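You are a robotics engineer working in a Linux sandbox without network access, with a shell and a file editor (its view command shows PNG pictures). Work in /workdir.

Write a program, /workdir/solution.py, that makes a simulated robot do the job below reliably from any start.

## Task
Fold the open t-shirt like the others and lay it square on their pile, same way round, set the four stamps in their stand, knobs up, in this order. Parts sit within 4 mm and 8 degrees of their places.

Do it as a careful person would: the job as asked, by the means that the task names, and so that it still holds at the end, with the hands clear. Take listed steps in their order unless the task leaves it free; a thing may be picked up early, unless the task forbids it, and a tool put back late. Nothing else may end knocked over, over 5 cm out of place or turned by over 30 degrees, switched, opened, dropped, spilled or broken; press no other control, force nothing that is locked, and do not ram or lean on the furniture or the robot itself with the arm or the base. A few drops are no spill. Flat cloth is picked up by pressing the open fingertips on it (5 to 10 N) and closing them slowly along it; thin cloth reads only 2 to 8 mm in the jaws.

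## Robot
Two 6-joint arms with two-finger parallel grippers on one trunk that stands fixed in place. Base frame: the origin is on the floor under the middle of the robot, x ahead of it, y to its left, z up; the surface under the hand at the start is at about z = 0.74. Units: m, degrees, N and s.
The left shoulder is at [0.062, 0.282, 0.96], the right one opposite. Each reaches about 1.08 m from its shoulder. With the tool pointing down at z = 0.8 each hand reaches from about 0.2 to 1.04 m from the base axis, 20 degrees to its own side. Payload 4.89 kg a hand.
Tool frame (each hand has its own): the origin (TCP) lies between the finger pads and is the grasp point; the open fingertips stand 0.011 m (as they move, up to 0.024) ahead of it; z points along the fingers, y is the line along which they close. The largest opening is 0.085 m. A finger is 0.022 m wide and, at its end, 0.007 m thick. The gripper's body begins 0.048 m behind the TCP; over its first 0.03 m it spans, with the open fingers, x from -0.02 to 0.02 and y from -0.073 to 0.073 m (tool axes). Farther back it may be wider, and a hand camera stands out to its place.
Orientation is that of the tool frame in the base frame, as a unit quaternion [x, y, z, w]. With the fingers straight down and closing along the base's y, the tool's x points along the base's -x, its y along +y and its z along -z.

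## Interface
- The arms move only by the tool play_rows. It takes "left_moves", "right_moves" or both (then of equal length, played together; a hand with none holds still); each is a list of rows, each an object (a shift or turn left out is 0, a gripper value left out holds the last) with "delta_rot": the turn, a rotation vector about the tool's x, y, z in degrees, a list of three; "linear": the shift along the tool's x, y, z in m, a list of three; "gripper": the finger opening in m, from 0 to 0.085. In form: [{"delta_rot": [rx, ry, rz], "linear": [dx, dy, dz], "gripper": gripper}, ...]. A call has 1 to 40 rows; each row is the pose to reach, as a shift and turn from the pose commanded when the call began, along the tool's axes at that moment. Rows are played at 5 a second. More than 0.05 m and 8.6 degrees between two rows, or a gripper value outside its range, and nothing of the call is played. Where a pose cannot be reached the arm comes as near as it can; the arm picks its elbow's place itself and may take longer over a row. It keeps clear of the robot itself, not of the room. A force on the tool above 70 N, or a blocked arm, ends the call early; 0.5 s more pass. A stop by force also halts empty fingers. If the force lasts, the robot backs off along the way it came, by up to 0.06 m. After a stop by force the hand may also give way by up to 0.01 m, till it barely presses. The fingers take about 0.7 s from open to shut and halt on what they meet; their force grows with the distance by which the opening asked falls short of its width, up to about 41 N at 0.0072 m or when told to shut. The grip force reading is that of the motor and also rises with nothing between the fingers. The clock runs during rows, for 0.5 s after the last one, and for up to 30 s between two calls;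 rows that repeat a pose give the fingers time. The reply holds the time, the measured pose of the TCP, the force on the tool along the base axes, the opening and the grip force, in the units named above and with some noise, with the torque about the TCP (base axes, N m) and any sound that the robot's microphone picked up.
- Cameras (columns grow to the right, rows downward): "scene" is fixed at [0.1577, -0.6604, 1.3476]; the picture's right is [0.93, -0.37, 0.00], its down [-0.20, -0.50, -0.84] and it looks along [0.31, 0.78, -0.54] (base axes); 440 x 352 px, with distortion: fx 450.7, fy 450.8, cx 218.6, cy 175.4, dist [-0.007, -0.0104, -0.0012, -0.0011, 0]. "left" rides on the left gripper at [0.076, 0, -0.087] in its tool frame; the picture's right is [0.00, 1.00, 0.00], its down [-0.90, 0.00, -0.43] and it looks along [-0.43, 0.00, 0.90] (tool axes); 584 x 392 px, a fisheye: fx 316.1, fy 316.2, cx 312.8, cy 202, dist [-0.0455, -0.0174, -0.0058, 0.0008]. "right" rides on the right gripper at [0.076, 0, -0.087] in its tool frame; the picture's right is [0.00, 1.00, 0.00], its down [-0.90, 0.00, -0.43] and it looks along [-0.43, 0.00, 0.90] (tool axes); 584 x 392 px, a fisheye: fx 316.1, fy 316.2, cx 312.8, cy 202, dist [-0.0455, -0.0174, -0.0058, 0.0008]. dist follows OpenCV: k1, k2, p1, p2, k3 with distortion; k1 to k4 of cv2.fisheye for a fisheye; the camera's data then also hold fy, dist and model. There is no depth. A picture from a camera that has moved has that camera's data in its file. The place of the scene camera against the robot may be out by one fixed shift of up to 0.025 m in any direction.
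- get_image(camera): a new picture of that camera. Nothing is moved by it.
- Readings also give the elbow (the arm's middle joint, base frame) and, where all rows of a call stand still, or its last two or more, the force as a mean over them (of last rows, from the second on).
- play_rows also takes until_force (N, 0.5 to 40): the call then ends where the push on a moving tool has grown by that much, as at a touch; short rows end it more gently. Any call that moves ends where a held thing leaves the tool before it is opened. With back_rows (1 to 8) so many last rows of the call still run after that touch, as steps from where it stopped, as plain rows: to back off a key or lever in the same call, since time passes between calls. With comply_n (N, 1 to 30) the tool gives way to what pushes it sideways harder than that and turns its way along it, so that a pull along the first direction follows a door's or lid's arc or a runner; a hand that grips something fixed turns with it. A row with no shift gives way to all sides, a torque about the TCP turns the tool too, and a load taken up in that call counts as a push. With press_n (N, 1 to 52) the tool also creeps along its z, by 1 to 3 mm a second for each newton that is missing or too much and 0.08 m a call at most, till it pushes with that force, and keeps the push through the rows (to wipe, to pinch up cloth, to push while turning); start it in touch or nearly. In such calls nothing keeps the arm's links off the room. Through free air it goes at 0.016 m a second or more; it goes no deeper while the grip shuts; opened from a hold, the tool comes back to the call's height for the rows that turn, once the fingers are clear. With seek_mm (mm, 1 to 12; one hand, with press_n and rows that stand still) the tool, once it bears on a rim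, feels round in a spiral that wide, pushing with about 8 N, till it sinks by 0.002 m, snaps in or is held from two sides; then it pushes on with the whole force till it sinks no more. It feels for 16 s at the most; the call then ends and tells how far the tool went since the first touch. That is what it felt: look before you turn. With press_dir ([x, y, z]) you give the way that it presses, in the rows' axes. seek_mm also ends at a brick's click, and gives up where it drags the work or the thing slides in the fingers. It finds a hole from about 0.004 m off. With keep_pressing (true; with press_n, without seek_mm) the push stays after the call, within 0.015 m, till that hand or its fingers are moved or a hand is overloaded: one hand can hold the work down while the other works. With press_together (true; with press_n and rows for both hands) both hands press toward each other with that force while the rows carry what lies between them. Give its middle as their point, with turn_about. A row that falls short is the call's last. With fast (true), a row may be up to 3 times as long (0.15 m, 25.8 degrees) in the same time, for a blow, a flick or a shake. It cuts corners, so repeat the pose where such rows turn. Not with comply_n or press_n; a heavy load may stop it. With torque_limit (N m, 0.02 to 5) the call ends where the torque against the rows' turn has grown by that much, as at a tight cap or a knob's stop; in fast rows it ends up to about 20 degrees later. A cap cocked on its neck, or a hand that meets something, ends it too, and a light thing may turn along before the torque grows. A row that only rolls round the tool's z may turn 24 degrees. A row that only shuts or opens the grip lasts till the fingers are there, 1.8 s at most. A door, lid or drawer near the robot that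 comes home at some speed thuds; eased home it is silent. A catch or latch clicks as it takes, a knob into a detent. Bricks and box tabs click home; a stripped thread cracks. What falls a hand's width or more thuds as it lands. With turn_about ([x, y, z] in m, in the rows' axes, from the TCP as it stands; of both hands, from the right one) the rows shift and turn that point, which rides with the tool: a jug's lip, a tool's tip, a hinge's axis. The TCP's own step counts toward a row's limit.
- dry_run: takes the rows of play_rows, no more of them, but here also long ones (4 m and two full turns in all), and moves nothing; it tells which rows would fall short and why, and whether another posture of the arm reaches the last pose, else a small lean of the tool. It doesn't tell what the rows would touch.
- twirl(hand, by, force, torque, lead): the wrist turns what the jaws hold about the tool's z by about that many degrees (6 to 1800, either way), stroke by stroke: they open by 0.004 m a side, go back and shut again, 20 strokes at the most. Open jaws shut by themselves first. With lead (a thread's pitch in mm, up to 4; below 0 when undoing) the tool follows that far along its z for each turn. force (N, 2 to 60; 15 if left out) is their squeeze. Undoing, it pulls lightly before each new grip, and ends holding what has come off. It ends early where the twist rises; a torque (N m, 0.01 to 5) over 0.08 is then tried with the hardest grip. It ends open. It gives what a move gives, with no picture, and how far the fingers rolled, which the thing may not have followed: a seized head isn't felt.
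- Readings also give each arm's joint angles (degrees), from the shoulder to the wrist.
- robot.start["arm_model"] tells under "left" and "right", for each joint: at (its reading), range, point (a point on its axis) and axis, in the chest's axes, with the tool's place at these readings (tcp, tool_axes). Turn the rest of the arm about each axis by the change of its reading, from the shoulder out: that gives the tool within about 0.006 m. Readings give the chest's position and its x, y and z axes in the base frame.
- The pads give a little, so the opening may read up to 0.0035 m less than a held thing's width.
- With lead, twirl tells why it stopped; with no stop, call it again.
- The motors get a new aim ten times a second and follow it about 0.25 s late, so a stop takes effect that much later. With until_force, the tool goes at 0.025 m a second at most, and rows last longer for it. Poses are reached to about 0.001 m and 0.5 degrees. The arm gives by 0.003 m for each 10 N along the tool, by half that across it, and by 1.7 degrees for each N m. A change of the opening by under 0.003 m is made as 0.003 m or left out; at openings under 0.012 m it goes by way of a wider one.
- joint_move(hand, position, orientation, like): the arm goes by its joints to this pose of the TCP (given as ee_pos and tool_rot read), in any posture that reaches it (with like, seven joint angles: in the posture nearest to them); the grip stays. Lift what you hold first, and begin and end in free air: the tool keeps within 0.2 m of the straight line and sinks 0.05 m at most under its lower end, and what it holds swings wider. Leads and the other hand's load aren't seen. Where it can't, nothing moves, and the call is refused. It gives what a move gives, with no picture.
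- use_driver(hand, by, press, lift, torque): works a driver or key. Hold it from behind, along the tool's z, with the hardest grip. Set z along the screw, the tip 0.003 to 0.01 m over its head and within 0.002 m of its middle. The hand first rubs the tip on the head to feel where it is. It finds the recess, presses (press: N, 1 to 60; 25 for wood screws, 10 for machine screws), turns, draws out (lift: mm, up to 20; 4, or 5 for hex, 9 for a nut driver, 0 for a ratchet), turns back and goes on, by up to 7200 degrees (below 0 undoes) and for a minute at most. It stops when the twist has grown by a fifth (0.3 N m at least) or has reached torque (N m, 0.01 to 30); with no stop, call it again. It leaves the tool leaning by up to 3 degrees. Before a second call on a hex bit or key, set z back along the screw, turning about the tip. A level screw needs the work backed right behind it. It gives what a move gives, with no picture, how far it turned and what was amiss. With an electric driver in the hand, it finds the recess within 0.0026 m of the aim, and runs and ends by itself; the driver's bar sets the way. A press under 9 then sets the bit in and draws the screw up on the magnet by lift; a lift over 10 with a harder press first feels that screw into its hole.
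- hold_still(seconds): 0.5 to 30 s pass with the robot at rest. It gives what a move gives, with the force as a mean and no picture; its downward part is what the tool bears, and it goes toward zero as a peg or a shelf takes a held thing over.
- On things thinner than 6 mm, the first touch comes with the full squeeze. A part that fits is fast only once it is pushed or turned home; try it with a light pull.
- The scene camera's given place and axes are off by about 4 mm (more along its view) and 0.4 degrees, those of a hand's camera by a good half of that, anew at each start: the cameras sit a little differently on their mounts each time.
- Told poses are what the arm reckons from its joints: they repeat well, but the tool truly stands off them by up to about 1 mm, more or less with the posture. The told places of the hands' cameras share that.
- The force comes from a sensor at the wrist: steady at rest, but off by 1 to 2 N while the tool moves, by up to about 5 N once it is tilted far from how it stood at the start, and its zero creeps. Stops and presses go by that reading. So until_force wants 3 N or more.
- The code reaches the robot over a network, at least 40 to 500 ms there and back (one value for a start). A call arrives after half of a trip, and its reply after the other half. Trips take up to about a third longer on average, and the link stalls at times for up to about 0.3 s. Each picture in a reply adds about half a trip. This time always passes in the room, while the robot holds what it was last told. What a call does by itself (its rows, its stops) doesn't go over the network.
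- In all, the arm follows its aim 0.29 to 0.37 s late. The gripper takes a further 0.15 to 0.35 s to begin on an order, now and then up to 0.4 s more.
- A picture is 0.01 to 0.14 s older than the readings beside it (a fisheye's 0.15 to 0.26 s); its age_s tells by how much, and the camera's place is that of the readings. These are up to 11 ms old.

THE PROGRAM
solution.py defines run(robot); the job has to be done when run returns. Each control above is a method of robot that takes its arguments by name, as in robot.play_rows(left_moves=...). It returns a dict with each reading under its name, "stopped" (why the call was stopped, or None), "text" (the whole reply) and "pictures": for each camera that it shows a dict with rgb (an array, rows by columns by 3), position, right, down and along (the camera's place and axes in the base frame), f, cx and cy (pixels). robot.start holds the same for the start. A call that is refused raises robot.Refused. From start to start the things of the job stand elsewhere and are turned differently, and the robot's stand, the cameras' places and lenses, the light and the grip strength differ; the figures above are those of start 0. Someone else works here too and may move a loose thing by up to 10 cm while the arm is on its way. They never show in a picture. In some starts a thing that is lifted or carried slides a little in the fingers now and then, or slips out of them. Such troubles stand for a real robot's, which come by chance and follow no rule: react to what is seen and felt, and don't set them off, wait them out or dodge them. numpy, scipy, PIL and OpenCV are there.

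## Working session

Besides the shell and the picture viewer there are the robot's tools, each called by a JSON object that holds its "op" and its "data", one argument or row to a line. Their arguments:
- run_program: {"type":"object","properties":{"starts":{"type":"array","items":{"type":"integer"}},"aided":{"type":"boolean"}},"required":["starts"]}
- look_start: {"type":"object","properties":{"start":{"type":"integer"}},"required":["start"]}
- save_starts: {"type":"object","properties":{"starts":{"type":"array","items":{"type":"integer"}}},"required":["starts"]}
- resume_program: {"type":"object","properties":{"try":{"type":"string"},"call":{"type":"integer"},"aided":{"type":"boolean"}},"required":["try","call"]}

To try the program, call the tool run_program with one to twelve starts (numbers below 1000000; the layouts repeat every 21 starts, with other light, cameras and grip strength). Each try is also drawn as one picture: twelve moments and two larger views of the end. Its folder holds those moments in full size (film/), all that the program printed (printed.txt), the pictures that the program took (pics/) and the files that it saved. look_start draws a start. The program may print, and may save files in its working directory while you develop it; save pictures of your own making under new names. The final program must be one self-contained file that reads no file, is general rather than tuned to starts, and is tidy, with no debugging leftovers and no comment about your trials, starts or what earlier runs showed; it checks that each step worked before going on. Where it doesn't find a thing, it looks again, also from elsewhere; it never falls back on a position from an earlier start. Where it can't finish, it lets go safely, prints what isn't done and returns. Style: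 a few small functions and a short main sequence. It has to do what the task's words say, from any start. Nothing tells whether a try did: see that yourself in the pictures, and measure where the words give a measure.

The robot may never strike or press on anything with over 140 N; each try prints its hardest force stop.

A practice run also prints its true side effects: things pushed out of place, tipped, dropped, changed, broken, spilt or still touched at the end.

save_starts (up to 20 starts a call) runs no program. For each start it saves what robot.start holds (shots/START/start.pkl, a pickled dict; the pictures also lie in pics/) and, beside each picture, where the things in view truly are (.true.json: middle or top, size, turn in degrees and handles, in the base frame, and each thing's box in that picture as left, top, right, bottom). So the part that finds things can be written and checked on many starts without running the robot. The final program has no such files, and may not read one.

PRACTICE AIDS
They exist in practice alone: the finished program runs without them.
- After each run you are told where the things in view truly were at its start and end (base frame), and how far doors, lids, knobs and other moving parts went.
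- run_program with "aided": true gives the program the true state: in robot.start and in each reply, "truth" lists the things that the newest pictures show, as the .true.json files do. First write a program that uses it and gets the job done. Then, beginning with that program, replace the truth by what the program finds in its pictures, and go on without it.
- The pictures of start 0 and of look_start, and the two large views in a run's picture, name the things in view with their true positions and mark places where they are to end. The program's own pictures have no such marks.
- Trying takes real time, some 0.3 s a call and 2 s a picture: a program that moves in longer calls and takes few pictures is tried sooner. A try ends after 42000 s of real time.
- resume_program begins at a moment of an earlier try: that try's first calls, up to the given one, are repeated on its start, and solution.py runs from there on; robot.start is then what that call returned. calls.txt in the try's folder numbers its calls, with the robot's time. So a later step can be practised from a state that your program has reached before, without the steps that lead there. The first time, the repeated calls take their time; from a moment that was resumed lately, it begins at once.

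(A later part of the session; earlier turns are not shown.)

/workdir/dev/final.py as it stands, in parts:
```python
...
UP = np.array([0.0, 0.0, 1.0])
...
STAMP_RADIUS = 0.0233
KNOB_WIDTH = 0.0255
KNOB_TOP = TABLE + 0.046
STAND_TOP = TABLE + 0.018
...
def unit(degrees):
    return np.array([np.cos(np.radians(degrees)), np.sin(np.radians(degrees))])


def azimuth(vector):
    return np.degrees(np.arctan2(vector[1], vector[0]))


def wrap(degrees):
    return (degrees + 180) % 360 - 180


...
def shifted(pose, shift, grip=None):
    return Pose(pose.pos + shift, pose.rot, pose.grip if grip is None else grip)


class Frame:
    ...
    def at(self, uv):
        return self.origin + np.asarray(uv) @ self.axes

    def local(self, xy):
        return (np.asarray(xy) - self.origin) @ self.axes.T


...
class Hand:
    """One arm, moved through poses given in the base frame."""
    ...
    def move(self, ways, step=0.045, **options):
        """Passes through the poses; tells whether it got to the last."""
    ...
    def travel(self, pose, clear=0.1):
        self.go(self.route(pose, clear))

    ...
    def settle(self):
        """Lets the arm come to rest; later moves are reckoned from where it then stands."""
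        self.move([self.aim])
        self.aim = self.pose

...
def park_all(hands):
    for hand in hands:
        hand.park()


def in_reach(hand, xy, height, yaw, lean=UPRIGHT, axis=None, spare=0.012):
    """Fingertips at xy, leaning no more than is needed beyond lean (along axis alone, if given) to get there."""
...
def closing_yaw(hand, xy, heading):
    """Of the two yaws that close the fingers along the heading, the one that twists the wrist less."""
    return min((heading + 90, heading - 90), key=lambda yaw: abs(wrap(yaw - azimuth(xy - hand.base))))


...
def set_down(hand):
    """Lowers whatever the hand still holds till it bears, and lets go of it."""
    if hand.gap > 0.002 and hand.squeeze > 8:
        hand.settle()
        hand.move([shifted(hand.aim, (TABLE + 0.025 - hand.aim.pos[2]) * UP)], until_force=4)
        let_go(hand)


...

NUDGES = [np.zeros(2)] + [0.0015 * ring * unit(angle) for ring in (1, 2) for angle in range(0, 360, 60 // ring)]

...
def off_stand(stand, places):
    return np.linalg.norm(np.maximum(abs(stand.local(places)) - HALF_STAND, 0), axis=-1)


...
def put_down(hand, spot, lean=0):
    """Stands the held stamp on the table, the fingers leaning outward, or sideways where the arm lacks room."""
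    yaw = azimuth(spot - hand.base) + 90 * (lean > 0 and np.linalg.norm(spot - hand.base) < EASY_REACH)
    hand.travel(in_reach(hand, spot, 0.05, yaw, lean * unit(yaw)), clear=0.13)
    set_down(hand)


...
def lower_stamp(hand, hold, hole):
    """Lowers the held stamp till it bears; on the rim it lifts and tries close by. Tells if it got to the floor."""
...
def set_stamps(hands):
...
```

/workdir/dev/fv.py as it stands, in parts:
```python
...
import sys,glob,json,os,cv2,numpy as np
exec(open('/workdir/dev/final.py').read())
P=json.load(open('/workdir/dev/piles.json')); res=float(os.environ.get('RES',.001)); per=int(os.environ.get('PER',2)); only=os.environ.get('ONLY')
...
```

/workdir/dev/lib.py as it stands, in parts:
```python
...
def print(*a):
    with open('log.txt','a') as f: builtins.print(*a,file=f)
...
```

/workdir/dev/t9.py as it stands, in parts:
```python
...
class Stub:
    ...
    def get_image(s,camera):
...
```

View /workdir/runs/047_start191/film.png

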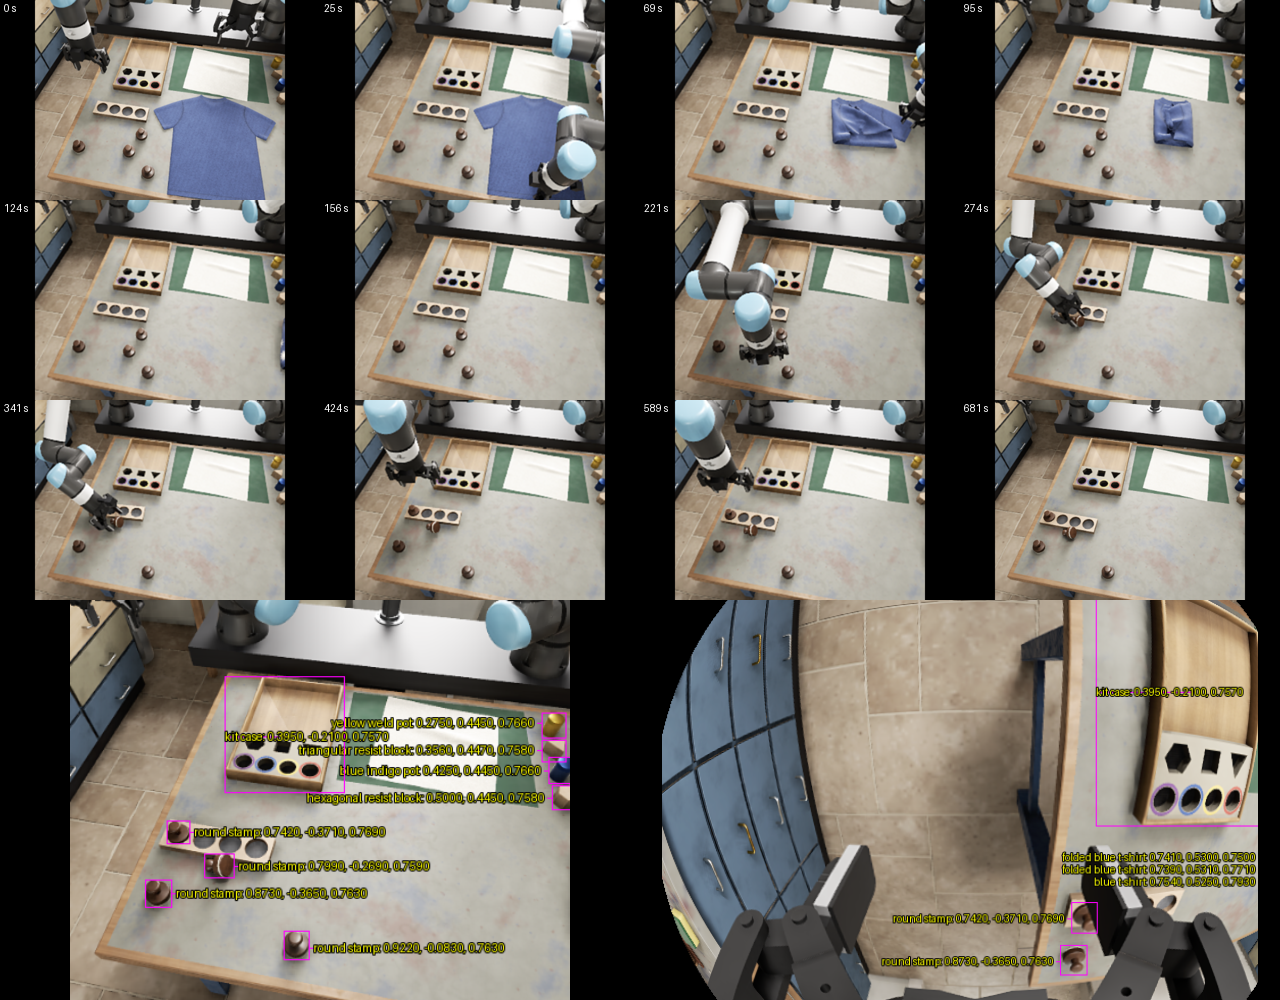

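```bash
cd /workdir; cat dev/sp.py; ls runs/047_start191/pics/*.png | xargs -n1 basename | tr '\n' ' '; echo; sed -n 1,3p runs/047_start191/calls.txt; awk 'NR>195 && NR<330' runs/047_start191/calls.txt | cut -c1-170
```

```text
# sp.py run first count cols : pictures of the stamp phase
import glob,cv2,numpy as np,os,sys,json
d='/workdir/runs/'+sys.argv[1]; a,n,cols=map(int,sys.argv[2:5])
C=sorted((int(os.path.basename(f).split('_')[0]),f) for f in glob.glob(d+'/pics/*.png') if '000_' not in f)
i0=[i for i,(k,f) in enumerate(C) if json.load(open(f[:-3]+'json'))['position'][2]<1.0][0]-1
G=[l.split()[:2] for l in open(d+'/calls.txt') if 'get_image' in l]
ims=[]
for i in range(i0+a,min(len(C),i0+a+n)):
    k,f=C[i]; im=cv2.resize(cv2.imread(f)[:,80:540],None,fx=.7,fy=.7,interpolation=cv2.INTER_AREA); cv2.putText(im,f'{k} c{G[i][0]} {G[i][1]}s',(5,16),0,.5,(0,0,255),2); ims.append(im)
while len(ims)%cols: ims.append(ims[0]*0)
cv2.imwrite('/workdir/out/m.png',np.vstack([np.hstack(ims[i:i+cols]) for i in range(0,len(ims),cols)]))
000_left.png 000_right.png 000_scene.png 006_left.png 011_left.png 016_left.png 022_left.png 044_left.png 049_left.png 062_left.png 066_left.png 080_left.png 084_left.png 089_left.png 098_left.png 125_left.png 167_left.png 212_left.png 217_right.png 222_right.png 226_right.png 230_right.png 235_right.png 244_right.png 255_right.png 260_right.png 271_right.png 276_right.png 288_right.png 292_right.png 305_right.png 309_right.png 321_right.png 325_right.png 337_right.png 341_right.png 353_right.png 358_right.png 370_right.png 374_right.png 386_right.png 390_right.png 402_right.png 406_right.png 418_right.png 422_right.png 433_right.png 438_right.png 449_right.png 453_right.png 465_right.png 469_right.png 481_right.png 485_right.png 497_right.png 501_right.png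 512_right.png 516_right.png 528_right.png 532_right.png 544_right.png 548_right.png 
1 5.3 s play_rows
2 5.4 s dry_run
3 7.8 s play_rows
196 208.1 s dry_run
197 212.8 s play_rows
198 213.6 s play_rows
199 213.7 s get_image
200 213.8 s dry_run
201 216.8 s play_rows
202 217.7 s play_rows
203 217.7 s get_image
204 218.0 s dry_run
205 220.7 s play_rows
206 221.5 s play_rows
207 221.5 s get_image
208 221.7 s dry_run
209 223.3 s play_rows
210 224.2 s play_rows
211 226.4 s play_rows
212 228.1 s play_rows
213 228.1 s dry_run
214 230.4 s play_rows
215 231.2 s play_rows
216 231.3 s get_image
217 233.0 s play_rows
218 233.8 s play_rows
219 234.7 s play_rows
220 236.4 s play_rows
221 237.9 s play_rows
222 238.9 s play_rows
223 239.0 s dry_run
224 241.4 s play_rows
225 242.3 s play_rows
226 242.3 s get_image
227 242.6 s dry_run
228 245.0 s play_rows
229 245.9 s play_rows
230 245.9 s get_image
231 246.1 s dry_run
232 247.7 s play_rows
233 248.5 s play_rows
234 250.8 s play_rows
235 252.3 s play_rows
236 252.3 s dry_run
237 254.0 s play_rows
238 254.1 s dry_run
239 256.3 s play_rows
240 257.1 s play_rows
241 257.2 s get_image
242 257.4 s dry_run
243 259.5 s play_rows
244 260.3 s play_rows
245 260.4 s get_image
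246 260.6 s dry_run
247 264.9 s play_rows
248 265.7 s play_rows
249 268.0 s play_rows
250 273.6 s play_rows
251 276.0 s play_rows
252 277.1 s play_rows
253 277.1 s dry_run
254 281.4 s play_rows
255 282.2 s play_rows
256 282.2 s get_image
257 282.5 s dry_run
258 284.5 s play_rows
259 285.4 s play_rows
260 285.4 s get_image
261 285.6 s dry_run
262 289.9 s play_rows
263 290.7 s play_rows
264 293.0 s play_rows
265 298.6 s play_rows
266 300.6 s play_rows
267 301.6 s play_rows
268 301.7 s dry_run
269 305.9 s play_rows
270 306.8 s play_rows
271 306.8 s get_image
272 307.1 s dry_run
273 309.1 s play_rows
274 309.9 s play_rows
275 310.0 s get_image
276 310.2 s dry_run
277 314.1 s play_rows
278 314.9 s play_rows
279 317.2 s play_rows
280 322.8 s play_rows
281 324.7 s play_rows
282 325.7 s play_rows
283 325.8 s dry_run
284 329.6 s play_rows
285 330.7 s play_rows
286 330.7 s get_image
287 330.9 s dry_run
288 333.0 s play_rows
289 333.8 s play_rows
290 333.9 s get_image
291 334.1 s dry_run
292 338.0 s play_rows
293 338.8 s play_rows
294 341.1 s play_rows
295 346.7 s play_rows
296 348.6 s play_rows
297 349.6 s play_rows
298 349.7 s dry_run
299 353.6 s play_rows
300 354.4 s play_rows
301 354.4 s get_image
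302 354.7 s dry_run
303 356.7 s play_rows
304 357.6 s play_rows
305 357.6 s get_image
306 357.8 s dry_run
307 361.7 s play_rows
308 362.5 s play_rows
309 364.8 s play_rows
310 370.4 s play_rows
311 372.3 s play_rows
312 373.3 s play_rows
313 373.4 s dry_run
314 377.2 s play_rows
315 378.1 s play_rows
316 378.1 s get_image
317 378.4 s dry_run
318 380.4 s play_rows
319 381.2 s play_rows
320 381.3 s get_image
321 381.5 s dry_run
322 385.4 s play_rows
323 386.3 s play_rows
324 388.5 s play_rows
325 394.2 s play_rows
326 395.8 s play_rows
327 396.9 s play_rows
328 396.9 s dry_run
329 400.8 s play_rows
```

```bash
cd /workdir && python3 dev/sp.py 047_start191 2 20 5; cat dev/h2.py; cat dev/h3.py; cat dev/r1.py | head -40
```

```text
# ---- dev harness: stamps only; some stamps are let fall on the way
_pinpoint, _next = pinpoint, next_stamp
STATE = {'n': 0, 'stand': None, 'rng': None}
def pinpoint(hand, thing, xy, bias, *a):
    if thing is HOLE and holds(hand):
        STATE['n'] += 1
        if STATE['n'] in (2, 4):
            rng, stand = STATE['rng'], STATE['stand']
            spot = xy + np.array([rng.uniform(-.02, .02), rng.choice([-1, 1]) * rng.uniform(.033, .043)]) @ stand.axes
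            hand.travel(in_reach(hand, spot, 0.07, azimuth(spot - hand.base)), clear=0.11)
            hand.move([shifted(hand.aim, 0, 0.04)] * 3)
            hand.move([shifted(hand.aim, 0.03 * UP, 0)] * 2)
            print('DROP at', stand.local(spot).round(3))
            raise Trouble('dropped')
    return _pinpoint(hand, thing, xy, bias, *a)

def next_stamp(hand, stand, taken, bias):
    STATE['stand'] = stand
    n = len(taken)
    stamp, stance = _next(hand, stand, taken, bias)
    r = hand.robot.get_image(camera=hand.side)
    ts = [t for t in r.get('truth') or [] if t['name'] == 'round stamp']
    t = min(ts, key=lambda t: np.linalg.norm(np.array(t['centre'][:2]) - stamp.origin)) if ts else None
    print('seated', n, stance, stand.local(stamp.origin).round(3), round(wrap(stamp.heading - azimuth(stamp.origin - hand.base))),
          t and ('true tilt', t['tilt'], t['centre'][2], ((stamp.origin - t['centre'][:2]) * 1e3).round().tolist()), 'skipped', len(taken) - n)
    return stamp, stance

_grip, _read = grip_stamp, Hand.read
def grip_stamp(hand, pose, width):
    ok = _grip(hand, pose, width)
    if not ok or width > .03: print('   grip', ok, STATE.get('shut'), 'lean', np.round(np.degrees(np.arcsin(pose.rot.apply([0, 0, 1])[:2]))), 'sq', hand.squeeze)
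    return ok

def read(self, reply):
    _read(self, reply); self.reply = reply
    if self.squeeze > 20: STATE['shut'] = (self.gap, self.squeeze)
Hand.read = read
_play = Hand.play
def play(self, poses, **o):
    ok = _play(self, poses, **o)
    if not ok and 'until_force' not in o: print('   NOT ARRIVED', np.round(apart(self.pose, poses[-1]), 3), self.reply['stopped'], self.reply[self.side + '_joint angles'], self.reply['text'][:160].replace('\n', ' '))
    return ok
Hand.play = play

_set = set_down
def set_down(hand):
    if hand.gap > .03: print('   set down lean', np.round(np.degrees(np.arcsin(hand.pose.rot.apply([0, 0, 1])[:2]))), 'yaw', round(yaw_of(hand.pose)), hand.gap)
    _set(hand)

def run(robot):
    hands = [Hand(robot, 'left'), Hand(robot, 'right')]
    STATE['rng'] = np.random.default_rng(int(robot.start['pictures']['left']['rgb'].sum()))
    try:
        set_stamps(hands)
    except Trouble as e:
        print('NOT DONE', e)
    park_all(hands)


# ---- dev harness: stamps only; the first and third stamp are turned upside down
_seat, _stand, _next = seat_stamp, stand_up, next_stamp
STATE = {'n': 0, 'flip': False}
def turn_by(hand, stamp, lean, height):
    ahead = azimuth(stamp.origin - hand.base)
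    yaw = ahead + np.clip(wrap(stamp.heading - ahead), -160, 160)
    pose = in_reach(hand, stamp.at((-0.004 * np.sign(lean), 0)), height, yaw, -lean * unit(stamp.heading))
    ok = grip_stamp(hand, pose, 2 * STAMP_RADIUS)
    print('   harness grip', ok, lean)
    if ok:
        hand.travel(in_reach(hand, stamp.origin, 0.06, yaw, lean * unit(stamp.heading)), clear=0.13)
        set_down(hand)

def seat_stamp(hand, centre, hole, bias):
    STATE['n'] += 1
    if STATE['n'] in (1, 3):
        turn_by(hand, Frame(centre, azimuth(centre - hand.base) + 90), 46, 0.002)
        STATE['flip'] = True
        return False
    return _seat(hand, centre, hole, bias)

def stand_up(hand, stand, stamp, stance, spot):
    if STATE['flip'] and stance == 'fallen':
        STATE['flip'] = False
        return turn_by(hand, stamp, -45, 0.008)
    return _stand(hand, stand, stamp, stance, spot)

def next_stamp(hand, stand, taken, bias):
    stamp, stance = _next(hand, stand, taken, bias)
    r = hand.robot.get_image(camera=hand.side)
    ts = [t for t in r.get('truth') or [] if t['name'] == 'round stamp']
    t = min(ts, key=lambda t: np.linalg.norm(np.array(t['centre'][:2]) - stamp.origin)) if ts else None
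    print('seated', len(taken), stance, stand.local(stamp.origin).round(3), round(wrap(stamp.heading - azimuth(stamp.origin - hand.base))),
          t and ('tilt', t['tilt'], ((stamp.origin - t['centre'][:2]) * 1e3).round().tolist()))
    return stamp, stance

def run(robot):
    hands = [Hand(robot, 'left'), Hand(robot, 'right')]
    try:
        set_stamps(hands)
    except Trouble as e:
        print('NOT DONE', e)
    park_all(hands)


# ---- dev: replay of the carry of 039_start4 with pictures
_play = Hand.play
def play(self, poses, **o):
    ok = _play(self, poses, **o)
    print('play', len(poses), ok, 'gap', self.gap, 'sq', self.squeeze, 'load', self.load, self.pose.pos.round(3))
    if self.pose.pos[2] < 0.83 and len(poses) > 5:
        for cam in ("left",):
            r = self.robot.get_image(camera=cam)
    return ok
Hand.play = play

def run(robot):
    robot.start.setdefault('arm_model', {'left': {'point': [[0.06, 0.42, 0]]}})
    hand = Hand(robot, 'left')
    shirt, pile = Frame((0.7544, 0.0931), 183), Frame((0.771, 0.498), 196)
    lay_on_pile(hand, shirt, pile, 0.042, -1)
    look(hand, pile.origin)
```

View /workdir/out/m.png

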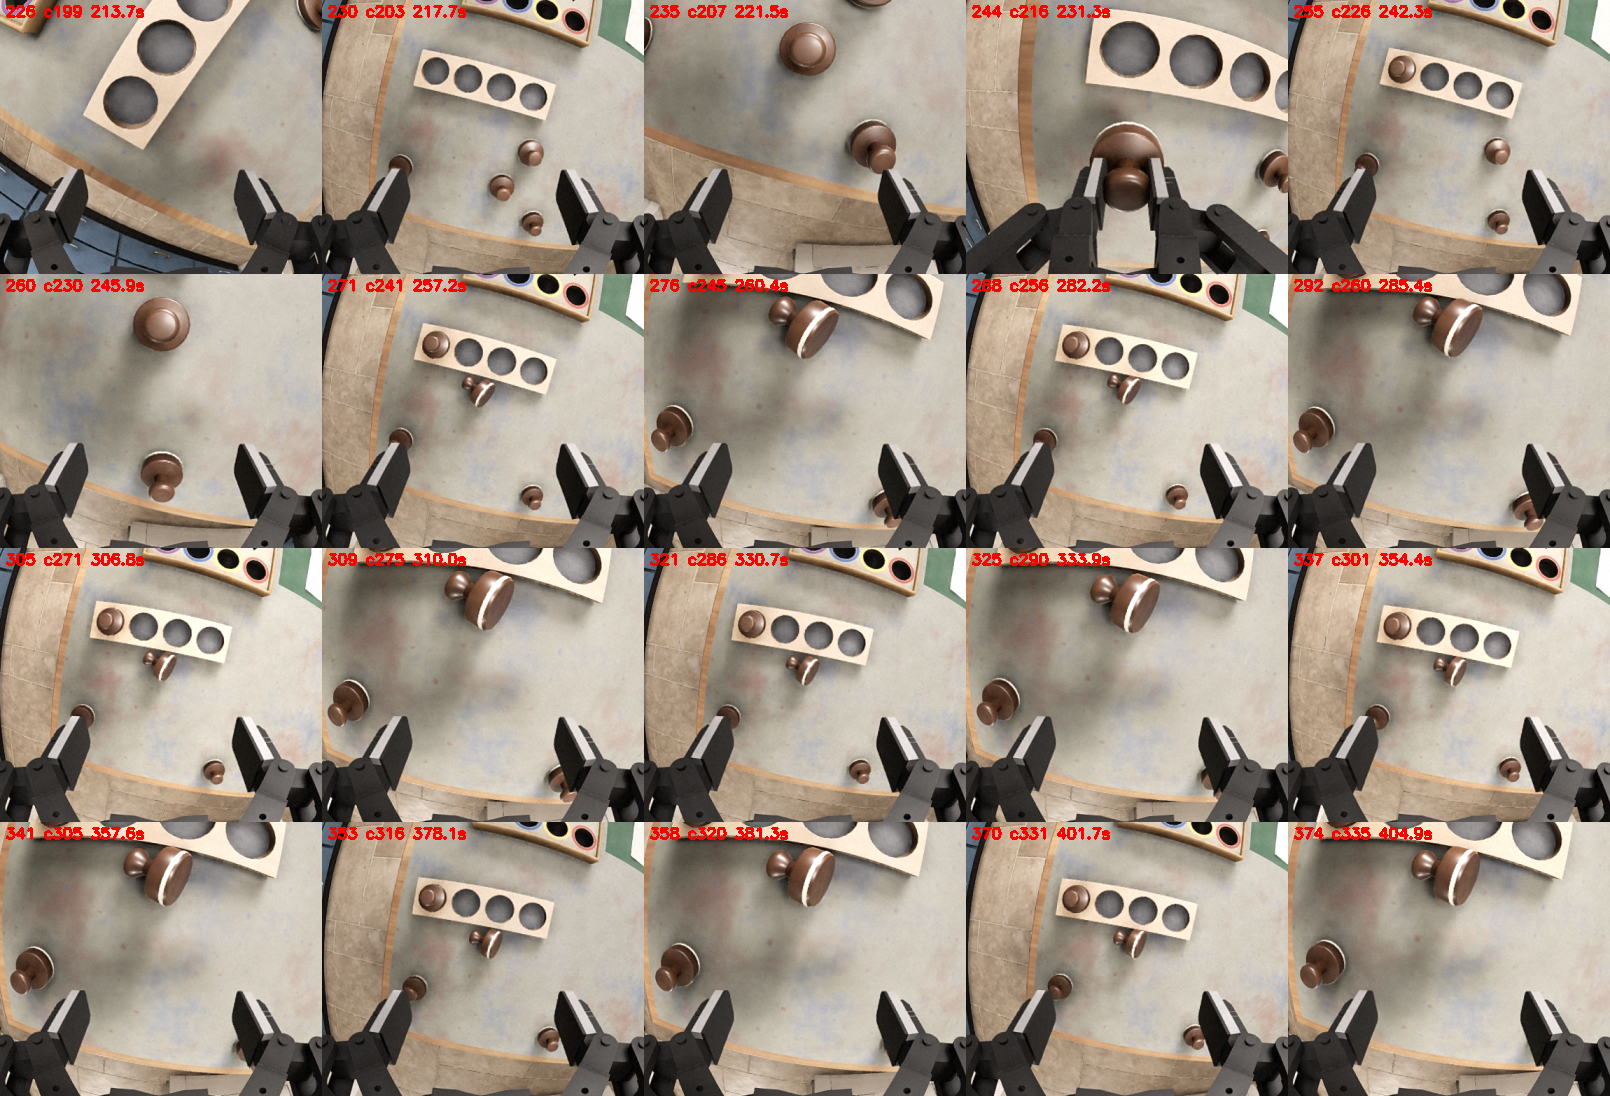

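```bash
cd /workdir && for r in 034 035 036 037; do f=$(ls -d runs/${r}_* | head -1); echo "== $f"; awk '/^def stand_up/,/^def lower_stamp/' $f/solution.py | head -30; done; for d in runs/036_* runs/037_*; do echo $d; cat $d/printed.txt | cut -c1-150; done | head -120
```

```text
== runs/034_start0
def stand_up(hand, stamp, stance, spot):
    """Stands a stamp that has fallen over, or is perched on the stand, on the table at the spot."""
    ahead = azimuth(stamp.origin - hand.base)
    if stance == 'fallen':
        lean, yaw = 38, ahead + np.clip(wrap(stamp.heading - ahead), -155, 155)
        pose = in_reach(hand, stamp.at((0.009, 0)), 0.002, yaw, -lean * unit(stamp.heading))
    else:
        lean, yaw = 0, closing_yaw(hand, stamp.origin, stamp.heading)
        pose = in_reach(hand, stamp.origin, 0.035, yaw)
    if grip_knob(hand, pose):
        put_down(hand, spot, lean)


def lower_stamp(hand, hold, hole):
== runs/035_start0
def stand_up(hand, stamp, stance, spot):
    """Stands a stamp that has fallen over, or is perched on the stand, on the table at the spot."""
    ahead = azimuth(stamp.origin - hand.base)
    if stance == 'fallen':
        lean, yaw = 38, ahead + np.clip(wrap(stamp.heading - ahead), -155, 155)
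        pose = in_reach(hand, stamp.at((0.009, 0)), 0.002, yaw, -lean * unit(stamp.heading))
    else:
        lean, yaw = 0, closing_yaw(hand, stamp.origin, stamp.heading)
        pose = in_reach(hand, stamp.origin, 0.035, yaw)
    if grip_knob(hand, pose):
        put_down(hand, spot, lean)


def lower_stamp(hand, hold, hole):
== runs/036_start11
def stand_up(hand, stand, stamp, stance, spot):
    """Stands a stamp that has fallen over, or is perched on the stand, on the table at the spot."""
    ahead = azimuth(stamp.origin - hand.base)
    if stance == 'fallen':
        lean, width, yaw = 38, 2 * STAMP_RADIUS, ahead + np.clip(wrap(stamp.heading - ahead), -160, 160)
        height = 0.02 if off_stand(stand, stamp.origin) < 0.005 else 0.008
        pose = in_reach(hand, stamp.at((-0.017, 0)), height, yaw, -lean * unit(stamp.heading))
    else:
        lean, width = 0, KNOB_WIDTH
        pose = in_reach(hand, stamp.origin, 0.035, closing_yaw(hand, stamp.origin, stamp.heading))
    if grip_stamp(hand, pose, width):
        put_down(hand, spot, lean)


def lower_stamp(hand, hold, hole):
== runs/037_start0
def stand_up(hand, stand, stamp, stance, spot):
    """Stands a stamp that has fallen over, or is perched on the stand, on the table at the spot."""
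    ahead = azimuth(stamp.origin - hand.base)
    if stance == 'fallen':
        lean, width, yaw = 38, 2 * STAMP_RADIUS, ahead + np.clip(wrap(stamp.heading - ahead), -160, 160)
        height = 0.02 if off_stand(stand, stamp.origin) < 0.005 else 0.008
        pose = in_reach(hand, stamp.at((-0.004, 0)), height, yaw, -lean * unit(stamp.heading))
    else:
        lean, width = 0, KNOB_WIDTH
        pose = in_reach(hand, stamp.origin, 0.035, closing_yaw(hand, stamp.origin, stand.heading + 90))
    if grip_stamp(hand, pose, width):
        put_down(hand, spot, lean)


def lower_stamp(hand, hold, hole):
runs/036_start11
seated 0 upright [-0.068  0.171] 46 ('true tilt', 0, 0.763, [-1.0, -0.0]) skipped 0
seated 1 upright [0.011 0.192] 40 ('true tilt', 0, 0.763, [-0.0, 0.0]) skipped 0
DROP at [-0.019 -0.035]
seated 1 fallen [-0.026 -0.078] -108 ('true tilt', 111, 0.759, [-15.0, 0.0]) skipped 0
   grip True (0.0462, 20.7) lean [26. 26.] sq 20.7
seated 1 fallen [0.091 0.123] -103 ('true tilt', 0, 0.763, [-1.0, 1.0]) skipped 0
   grip True (0.0449, 20.9) lean [23. 29.] sq 20.9
seated 1 upright [0.117 0.231] 30 ('true tilt', 0, 0.763, [-0.0, 0.0]) skipped 0
seated 2 fallen [-0.005  0.179] 108 ('true tilt', 111, 0.759, [-2.0, 2.0]) skipped 0
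   grip True (0.0255, 21.1) lean [-13. -35.] sq 19.8
seated 2 fallen [0.096 0.205] -3 ('true tilt', 111, 0.759, [-1.0, 1.0]) skipped 0
   grip True (0.0456, 20.5) lean [-31.  20.] sq 20.5
seated 2 fallen [0.098 0.201] 3 ('true tilt', 111, 0.759, [-3.0, 2.0]) skipped 0
   grip True (0.0452, 20.7) lean [-33.  16.] sq 20.7
seated 2 fallen [0.098 0.2  ] -4 ('true tilt', 111, 0.759, [-1.0, 1.0]) skipped 0
   grip True (0.0456, 20.8) lean [-31.  20.] sq 20.8
seated 2 fallen [0.094 0.203] 4 ('true tilt', 111, 0.759, [-1.0, 1.0]) skipped 0
   grip True (0.0456, 20.5) lean [-34.  16.] sq 20.5
seated 2 fallen [0.081 0.21 ] 17 ('true tilt', 111, 0.759, [-1.0, 1.0]) skipped 0
   grip True (0.0452, 20.1) lean [-36.  10.] sq 20.1
seated 2 fallen [0.105 0.211] -4 ('true tilt', 111, 0.759, [-2.0, 2.0]) skipped 0
   grip True (0.0456, 20.8) lean [-31.  20.] sq 20.8
   NOT ARRIVED [ 0.081 17.374] stopped in row 7 (left hand): the held thing left the tool; the commanded pose is now the measured one [11.4, 1.0, 0.0,
seated 2 upright [0.008 0.078] 32 ('true tilt', 0, 0.763, [-1.0, -0.0]) skipped 0
DROP at [ 0.045 -0.034]
seated 2 fallen [ 0.046 -0.029] -107 ('true tilt', 0, 0.781, [-5.0, 2.0]) skipped 0
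   grip True (0.0255, 20.8) lean [23. 28.] sq 19.9
seated 2 fallen [0.023 0.107] 180 ('true tilt', 111, 0.759, [-1.0, 2.0]) skipped 0
   grip True (0.0476, 20.6) lean [ 31. -19.] sq 20.6
seated 2 upright [0.012 0.101] 33 ('true tilt', 0, 0.763, [-1.0, -0.0]) skipped 0
NOT DONE a stamp was not found
runs/036_start18
seated 0 upright [-0.103  0.141] 29 ('true tilt', 0, 0.763, [1.0, 1.0]) skipped 0
seated 1 upright [-0.003  0.093] 21 ('true tilt', 0, 0.763, [1.0, 1.0]) skipped 0
DROP at [-0.047  0.037]
seated 1 fallen [-0.047  0.122] -156 ('true tilt', 111, 0.759, [0.0, 1.0]) skipped 0
   grip True (0.0456, 31.2) lean [38. -0.] sq 31.2
seated 1 upright [0.004 0.111] 21 ('true tilt', 0, 0.763, [1.0, 0.0]) skipped 0
seated 2 fallen [-0.123 -0.156] 160 ('true tilt', 0, 0.769, [157.0, -37.0]) skipped 0
   grip False (0.0251, 31.5) lean [ 31. -26.] sq 0.0
seated 2 fallen [-0.119 -0.155] 159 ('true tilt', 0, 0.769, [157.0, -33.0]) skipped 0
   grip False (0.0251, 31.5) lean [ 31. -26.] sq 0.1
seated 2 fallen [-0.116 -0.158] 159 ('true tilt', 0, 0.769, [157.0, -33.0]) skipped 0
   grip False (0.0251, 31.5) lean [ 31. -26.] sq 0.0
seated 2 fallen [-0.116 -0.159] 159 ('true tilt', 0, 0.769, [157.0, -33.0]) skipped 0
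   grip False (0.0251, 31.5) lean [ 31. -26.] sq 0.0
seated 2 fallen [-0.117 -0.156] 159 ('true tilt', 0, 0.769, [157.0, -31.0]) skipped 0
   grip False (0.0251, 31.5) lean [ 31. -26.] sq 0.1
seated 2 fallen [-0.117 -0.156] 159 ('true tilt', 0, 0.769, [157.0, -31.0]) skipped 0
   grip False (0.0251, 31.5) lean [ 31. -26.] sq 0.0
seated 2 fallen [-0.117 -0.155] 159 ('true tilt', 0, 0.769, [156.0, -31.0]) skipped 0
   grip False (0.0251, 31.5) lean [ 31. -26.] sq 0.0
seated 2 fallen [-0.117 -0.156] 159 ('true tilt', 0, 0.769, [157.0, -31.0]) skipped 0
   grip False (0.0251, 31.5) lean [ 31. -26.] sq 0.1
seated 2 fallen [-0.115 -0.157] 150 ('true tilt', 0, 0.769, [157.0, -29.0]) skipped 0
   grip False (0.0251, 31.5) lean [ 26. -30.] sq 0.0
seated 2 upright [0.081 0.208] 17 ('true tilt', 0, 0.763, [1.0, 1.0]) skipped 1
DROP at [0.009 0.04 ]
seated 2 perched [0.013 0.048] 75 ('true tilt', 35, 0.771, [5.0, 5.0]) skipped 0
   grip False (0.0, 25.7) lean [ 0. -0.] sq 0.0
seated 2 upright [0.019 0.073] 19 ('true tilt', 0, 0.763, [1.0, 1.0]) skipped 0
   grip False (0.0, 25.2) lean [ 0. -0.] sq 0.0
seated 2 upright [0.063 0.102] 16 ('true tilt', 0, 0.763, [1.0, 1.0]) skipped 0
seated 3 fallen [-0.114 -0.157] 159 ('true tilt', 0, 0.769, [156.0, -30.0]) skipped 0
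   grip False (0.0255, 31.8) lean [ 27. -25.] sq 0.1
seated 3 upright [-0.059  0.263] 31 ('true tilt', 0, 0.763, [1.0, 1.0]) skipped 0
runs/036_start2
seated 0 upright [ 0.08  -0.171] -17 ('true tilt', 0, 0.763, [0.0, -1.0]) skipped 0
seated 1 upright [ 0.11  -0.094] -21 ('true tilt', 0, 0.763, [0.0, -1.0]) skipped 0
DROP at [-0.026  0.036]
seated 1 upright [ 0.167 -0.236] -21 ('true tilt', 0, 0.763, [0.0, -1.0]) skipped 0
seated 2 upright [-0.115 -0.187] -4 ('true tilt', 0, 0.763, [-0.0, -0.0]) skipped 0
DROP at [0.03  0.036]
seated 2 fallen [0.031 0.084] 162 ('true tilt', 91, 0.763, [3.0, 0.0]) skipped 0
   grip False (0.0, 30.0) lean [38.  1.] sq 0.0
seated 2 fallen [0.03  0.084] 168 ('true tilt', 91, 0.763, [3.0, -0.0]) skipped 0
   grip True (0.0459, 38.0) lean [38.  5.] sq 38.0
seated 2 upright [-0.116 -0.177] -4 ('true tilt', 0, 0.763, [0.0, -1.0]) skipped 0
seated 3 fallen [-0.035  0.076] 145 ('true tilt', 91, 0.762, [3.0, -1.0]) skipped 0
   grip True (0.0455, 37.6) lean [ 35. -13.] sq 37.6
seated 3 upright [-0.119 -0.167] -4 ('true tilt', 0, 0.763, [-0.0, -1.0]) skipped 0
runs/036_start9
seated 0 upright [ 0.005 -0.164] -19 ('true tilt', 0, 0.763, [-0.0, -0.0]) skipped 0
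seated 1 upright [ 0.094 -0.155] -25 ('true tilt', 0, 0.763, [-0.0, -0.0]) skipped 0
DROP at [-0.03 -0.04]
seated 1 upright [-0.01 -0.27] -16 ('true tilt', 0, 0.763, [-1.0, -0.0]) skipped 1
seated 2 upright [ 0.183 -0.189] -29 ('true tilt', 0, 0.763, [-1.0, 0.0]) skipped 1
DROP at [ 0.024 -0.034]
seated 2 fallen [ 0.024 -0.085] -22 ('true tilt', 91, 0.763, [3.0, -2.0]) skipped 1
   grip True (0.0456, 30.0) lean [-33.   2.] sq 30.0
seated 2 fallen [-0.022 -0.126] -56 ('true tilt', 111, 0.759, [0.0, -2.0]) skipped 0
   grip True (0.0456, 29.1) lean [-29.  22.] sq 29.1
seated 2 upright [ 0.182 -0.185] -29 ('true tilt', 0, 0.763, [-1.0, -0.0]) skipped 0
seated 3 upright [ 0.16 -0.14] -29 ('true tilt', 0, 0.763, [-0.0, -0.0]) skipped 0
runs/037_start0
seated 0 upright [-0.2    0.157] 54 ('true tilt', 0, 0.763, [-1.0, 0.0]) skipped 0
seated 1 upright [0.068 0.106] 27 ('true tilt', 0, 0.763, [-0.0, -0.0]) skipped 0
DROP at [-0.038  0.037]
seated 1 fallen [-0.039  0.095] -143 ('true tilt', 91, 0.763, [19.0, -1.0]) skipped 0
   grip True (0.0451, 40.5) lean [38. -0.] sq 40.5
   set down lean [17. 33.] yaw 62 0.0451
seated 1 upright [0.054 0.108] 29 ('true tilt', 0, 0.763, [-0.0, 0.0]) skipped 0
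seated 2 upright [-0.039  0.234] 49 ('true tilt', 0, 0.763, [-1.0, -0.0]) skipped 1
DROP at [0.012 0.039]
seated 2 fallen [0.01  0.084] -148 ('true tilt', 111, 0.759, [10.0, -1.0]) skipped 0
   grip True (0.0455, 40.2) lean [38. -0.] sq 40.2
   NOT ARRIVED [  0.181 164.219] stopped in row 6 (left hand): the held thing left the tool; the commanded pose is now the measured one [28.0, 17.0, 0
seated 2 fallen [ 0.073 -0.061] 119 ('true tilt', 111, 0.759, [4.0, -12.0]) skipped 0
   grip False (0.0536, 41.1) lean [  6. -37.] sq 0.1
seated 2 fallen [ 0.078 -0.059] 115 ('true tilt', 111, 0.759, [4.0, -11.0]) skipped 0
   grip False (0.0549, 41.1) lean [  4. -38.] sq 0.1
seated 2 fallen [ 0.084 -0.063] 127 ('true tilt', 111, 0.759, [4.0, -11.0]) skipped 0
   grip True (0.0508, 40.4) lean [ 11. -36.] sq 40.4
   set down lean [28. 24.] yaw 41 0.0458
seated 2 upright [-0.075  0.259] 53 ('true tilt', 0, 0.763, [-0.0, -0.0]) skipped 1
seated 3 upright [0.081 0.261] 35 ('true tilt', 0, 0.763, [-0.0, 0.0]) skipped 1
runs/037_start11
seated 0 upright [-0.068  0.171] 46 ('true tilt', 0, 0.763, [-1.0, -0.0]) skipped 0
seated 1 upright [0.012 0.192] 40 ('true tilt', 0, 0.763, [-1.0, 0.0]) skipped 0
```

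```bash
cd /workdir && python3 - <<'E'
s=open('dev/final.py').read()
old=s[s.index('def stand_up('):s.index('def lower_stamp(')]
new='''def rescue_grips(hand, stand, stamp, stance):
    """Pose, width and lean of grips on a stamp that is not upright on the table, the most promising first."""
    ahead = azimuth(stamp.origin - hand.base)
    if stance == 'perched':
        yield in_reach(hand, stamp.origin, 0.035, closing_yaw(hand, stamp.origin, stand.heading + 90)), KNOB_WIDTH, 0
        return
    room_across = off_stand(stand, stamp.at([(-0.004, -0.04), (-0.004, 0.04)])).min() > 0.016
    room_along = off_stand(stand, stamp.at([(-0.024, 0), (0.056, 0)])).min() > 0.012
    if stance == 'fallen' and room_along and not room_across:
        middle = stamp.at((0.016, 0))
        yield in_reach(hand, middle, 0.005, closing_yaw(hand, middle, stamp.heading)), STAMP_LENGTH, 0
    yaw = ahead + np.clip(wrap(stamp.heading - ahead), -160, 160)
    height = 0.008 if stance == 'fallen' and room_across else 0.02
    yield in_reach(hand, stamp.at((-0.004, 0)), height, yaw, -TILT * unit(stamp.heading)), 2 * STAMP_RADIUS, TILT


def stand_up(hand, stand, stamp, stance, spot):
    """Brings such a stamp to the spot, where it comes to stand, or at least to lie with room round it."""
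    for pose, width, lean in rescue_grips(hand, stand, stamp, stance):
        if grip_stamp(hand, pose, width):
            put_down(hand, spot, lean)
            return


'''
s=s.replace(old,new).replace("KNOB_WIDTH = 0.0255\n","STAMP_LENGTH = 0.046\nKNOB_WIDTH = 0.0255\n")
s=s.replace("NUDGES = [","# A fallen stamp rights itself once it is turned up by twice this angle.\nTILT = 38\nNUDGES = [")
open('dev/final.py','w').write(s)
E
cat > dev/h4.py <<'E'


# ---- dev harness: stamps only; stamps 2, 3 and 4 are first laid on their side against the stand
_seat, _stand, _next, _grip, _read = seat_stamp, stand_up, next_stamp, grip_stamp, Hand.read
STATE = {'n': 0, 'place': False, 'done': set(), 'quiet': False}

def read(self, reply):
    _read(self, reply); self.reply = reply
    if self.squeeze > 15: STATE['shut'] = (self.gap, self.squeeze)
Hand.read = read

def grip_stamp(hand, pose, width):
    STATE['shut'] = None
    ok = _grip(hand, pose, width)
    if not ok or width > .03:
        print('   grip', ok, STATE.get('shut'), 'w', width, 'z', round(pose.pos[2], 3), 'lean', np.round(np.degrees(np.arcsin(pose.rot.apply([0, 0, 1])[:2]))))
    return ok

def seat_stamp(hand, centre, hole, bias):
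    k = STATE['seated']
    if k > 0 and k not in STATE['done']:
        STATE['done'].add(k)
        heading = azimuth(centre - hand.base) + 90
        pose = in_reach(hand, centre - 0.004 * unit(heading), 0.002, heading, -46 * unit(heading))
        if _grip(hand, pose, 2 * STAMP_RADIUS):
            hand.travel(in_reach(hand, centre, 0.06, heading, 46 * unit(heading)), clear=0.13)
            set_down(hand)
            STATE['place'] = True
        return False
    return _seat(hand, centre, hole, bias)

def stand_up(hand, stand, stamp, stance, spot):
    if STATE['place'] and stance == 'fallen':
        STATE['place'] = False
        rng = STATE['rng']
        yaw = closing_yaw(hand, stamp.origin, stamp.heading + 90)
        if not _grip(hand, in_reach(hand, stamp.at((0.002, 0)), 0.019, yaw), 2 * STAMP_RADIUS):
            print('   harness grip failed'); return
        angle = rng.choice([0, 10, -10, 25, -25, 45, -45, 65, -65, 90, -90]); flip = rng.choice([0, 180]); side = rng.choice([-1, 1])
        heading = stand.heading + angle + flip
        toward = -side * np.sin(np.radians(angle + flip)); c = abs(np.cos(np.radians(angle)))
        d = max(0.0233 * c + 0.012 * abs(toward), 0.013 * c + 0.038 * toward) + 0.002
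        to = stand.at((rng.uniform(-.1, .1), side * (0.032 + d)))
        ahead = azimuth(to - hand.base); y2 = yaw + heading - stamp.heading
        if abs(wrap(y2 - ahead)) > 150: y2 = ahead + np.clip(wrap(y2 - ahead), -150, 150)
        hand.travel(in_reach(hand, to, 0.06, y2), clear=0.13)
        hand.settle()
        hand.move([shifted(hand.aim, -0.04 * UP)], until_force=4)
        hand.move([shifted(hand.aim, 0, 0.054)] * 3)
        hand.move([shifted(hand.aim, 0.05 * UP)])
        print('PLACED', stand.local(to).round(3), 'angle', angle + flip)
        return
    return _stand(hand, stand, stamp, stance, spot)

def next_stamp(hand, stand, taken, bias):
    STATE['seated'] = len(taken)
    stamp, stance = _next(hand, stand, taken, bias)
    r = hand.robot.get_image(camera=hand.side)
    ts = [t for t in r.get('truth') or [] if t['name'] == 'round stamp']
    t = min(ts, key=lambda t: np.linalg.norm(np.array(t['centre'][:2]) - stamp.origin)) if ts else None
    print('seated', len(taken), stance, stand.local(stamp.origin).round(3), round(wrap(stamp.heading - stand.heading)),
          t and ('tilt', t['tilt'], (stamp.local(t['centre'][:2]) * 1e3).round().tolist()), 'stand', stand.origin.round(3))
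    return stamp, stance

TRIES = 8
def run(robot):
    hands = [Hand(robot, 'left'), Hand(robot, 'right')]
    STATE['rng'] = np.random.default_rng(int(robot.start['pictures']['left']['rgb'].sum()))
    try:
        set_stamps(hands)
    except Trouble as e:
        print('NOT DONE', e)
    park_all(hands)
E
cat dev/final.py dev/h4.py > solution.py; python3 -c "import ast;ast.parse(open('solution.py').read())"; python3 dev/fv.py 047 190 191 192 193 194 195 196 197 198 208 209 164
```

```text
190 looks 3 u -108..113 v -84..86 print v +4 turn +0.5
191 looks 3 u -110..112 v -91..96 print v +4 turn +0.8
192 looks 3 u -113..120 v -95..96 print v +1 turn +0.3
193 looks 3 u -105..119 v -83..98 
194 looks 3 u -112..118 v -94..90 
195 looks 3 u -108..116 v -98..87 
196 looks 3 u -109..119 v -84..86 
197 looks 3 u -110..116 v -84..98 
198 looks 3 u -106..120 v -92..89 print v +7 turn -0.5
208 looks 3 u -111..115 v -101..81 print v -9 turn +0.2
209 looks 4 u -108..123 v -85..103 print v +23 turn -3.2
164 looks 3 u -108..123 v -95..109 print v +5 turn -1.0
```

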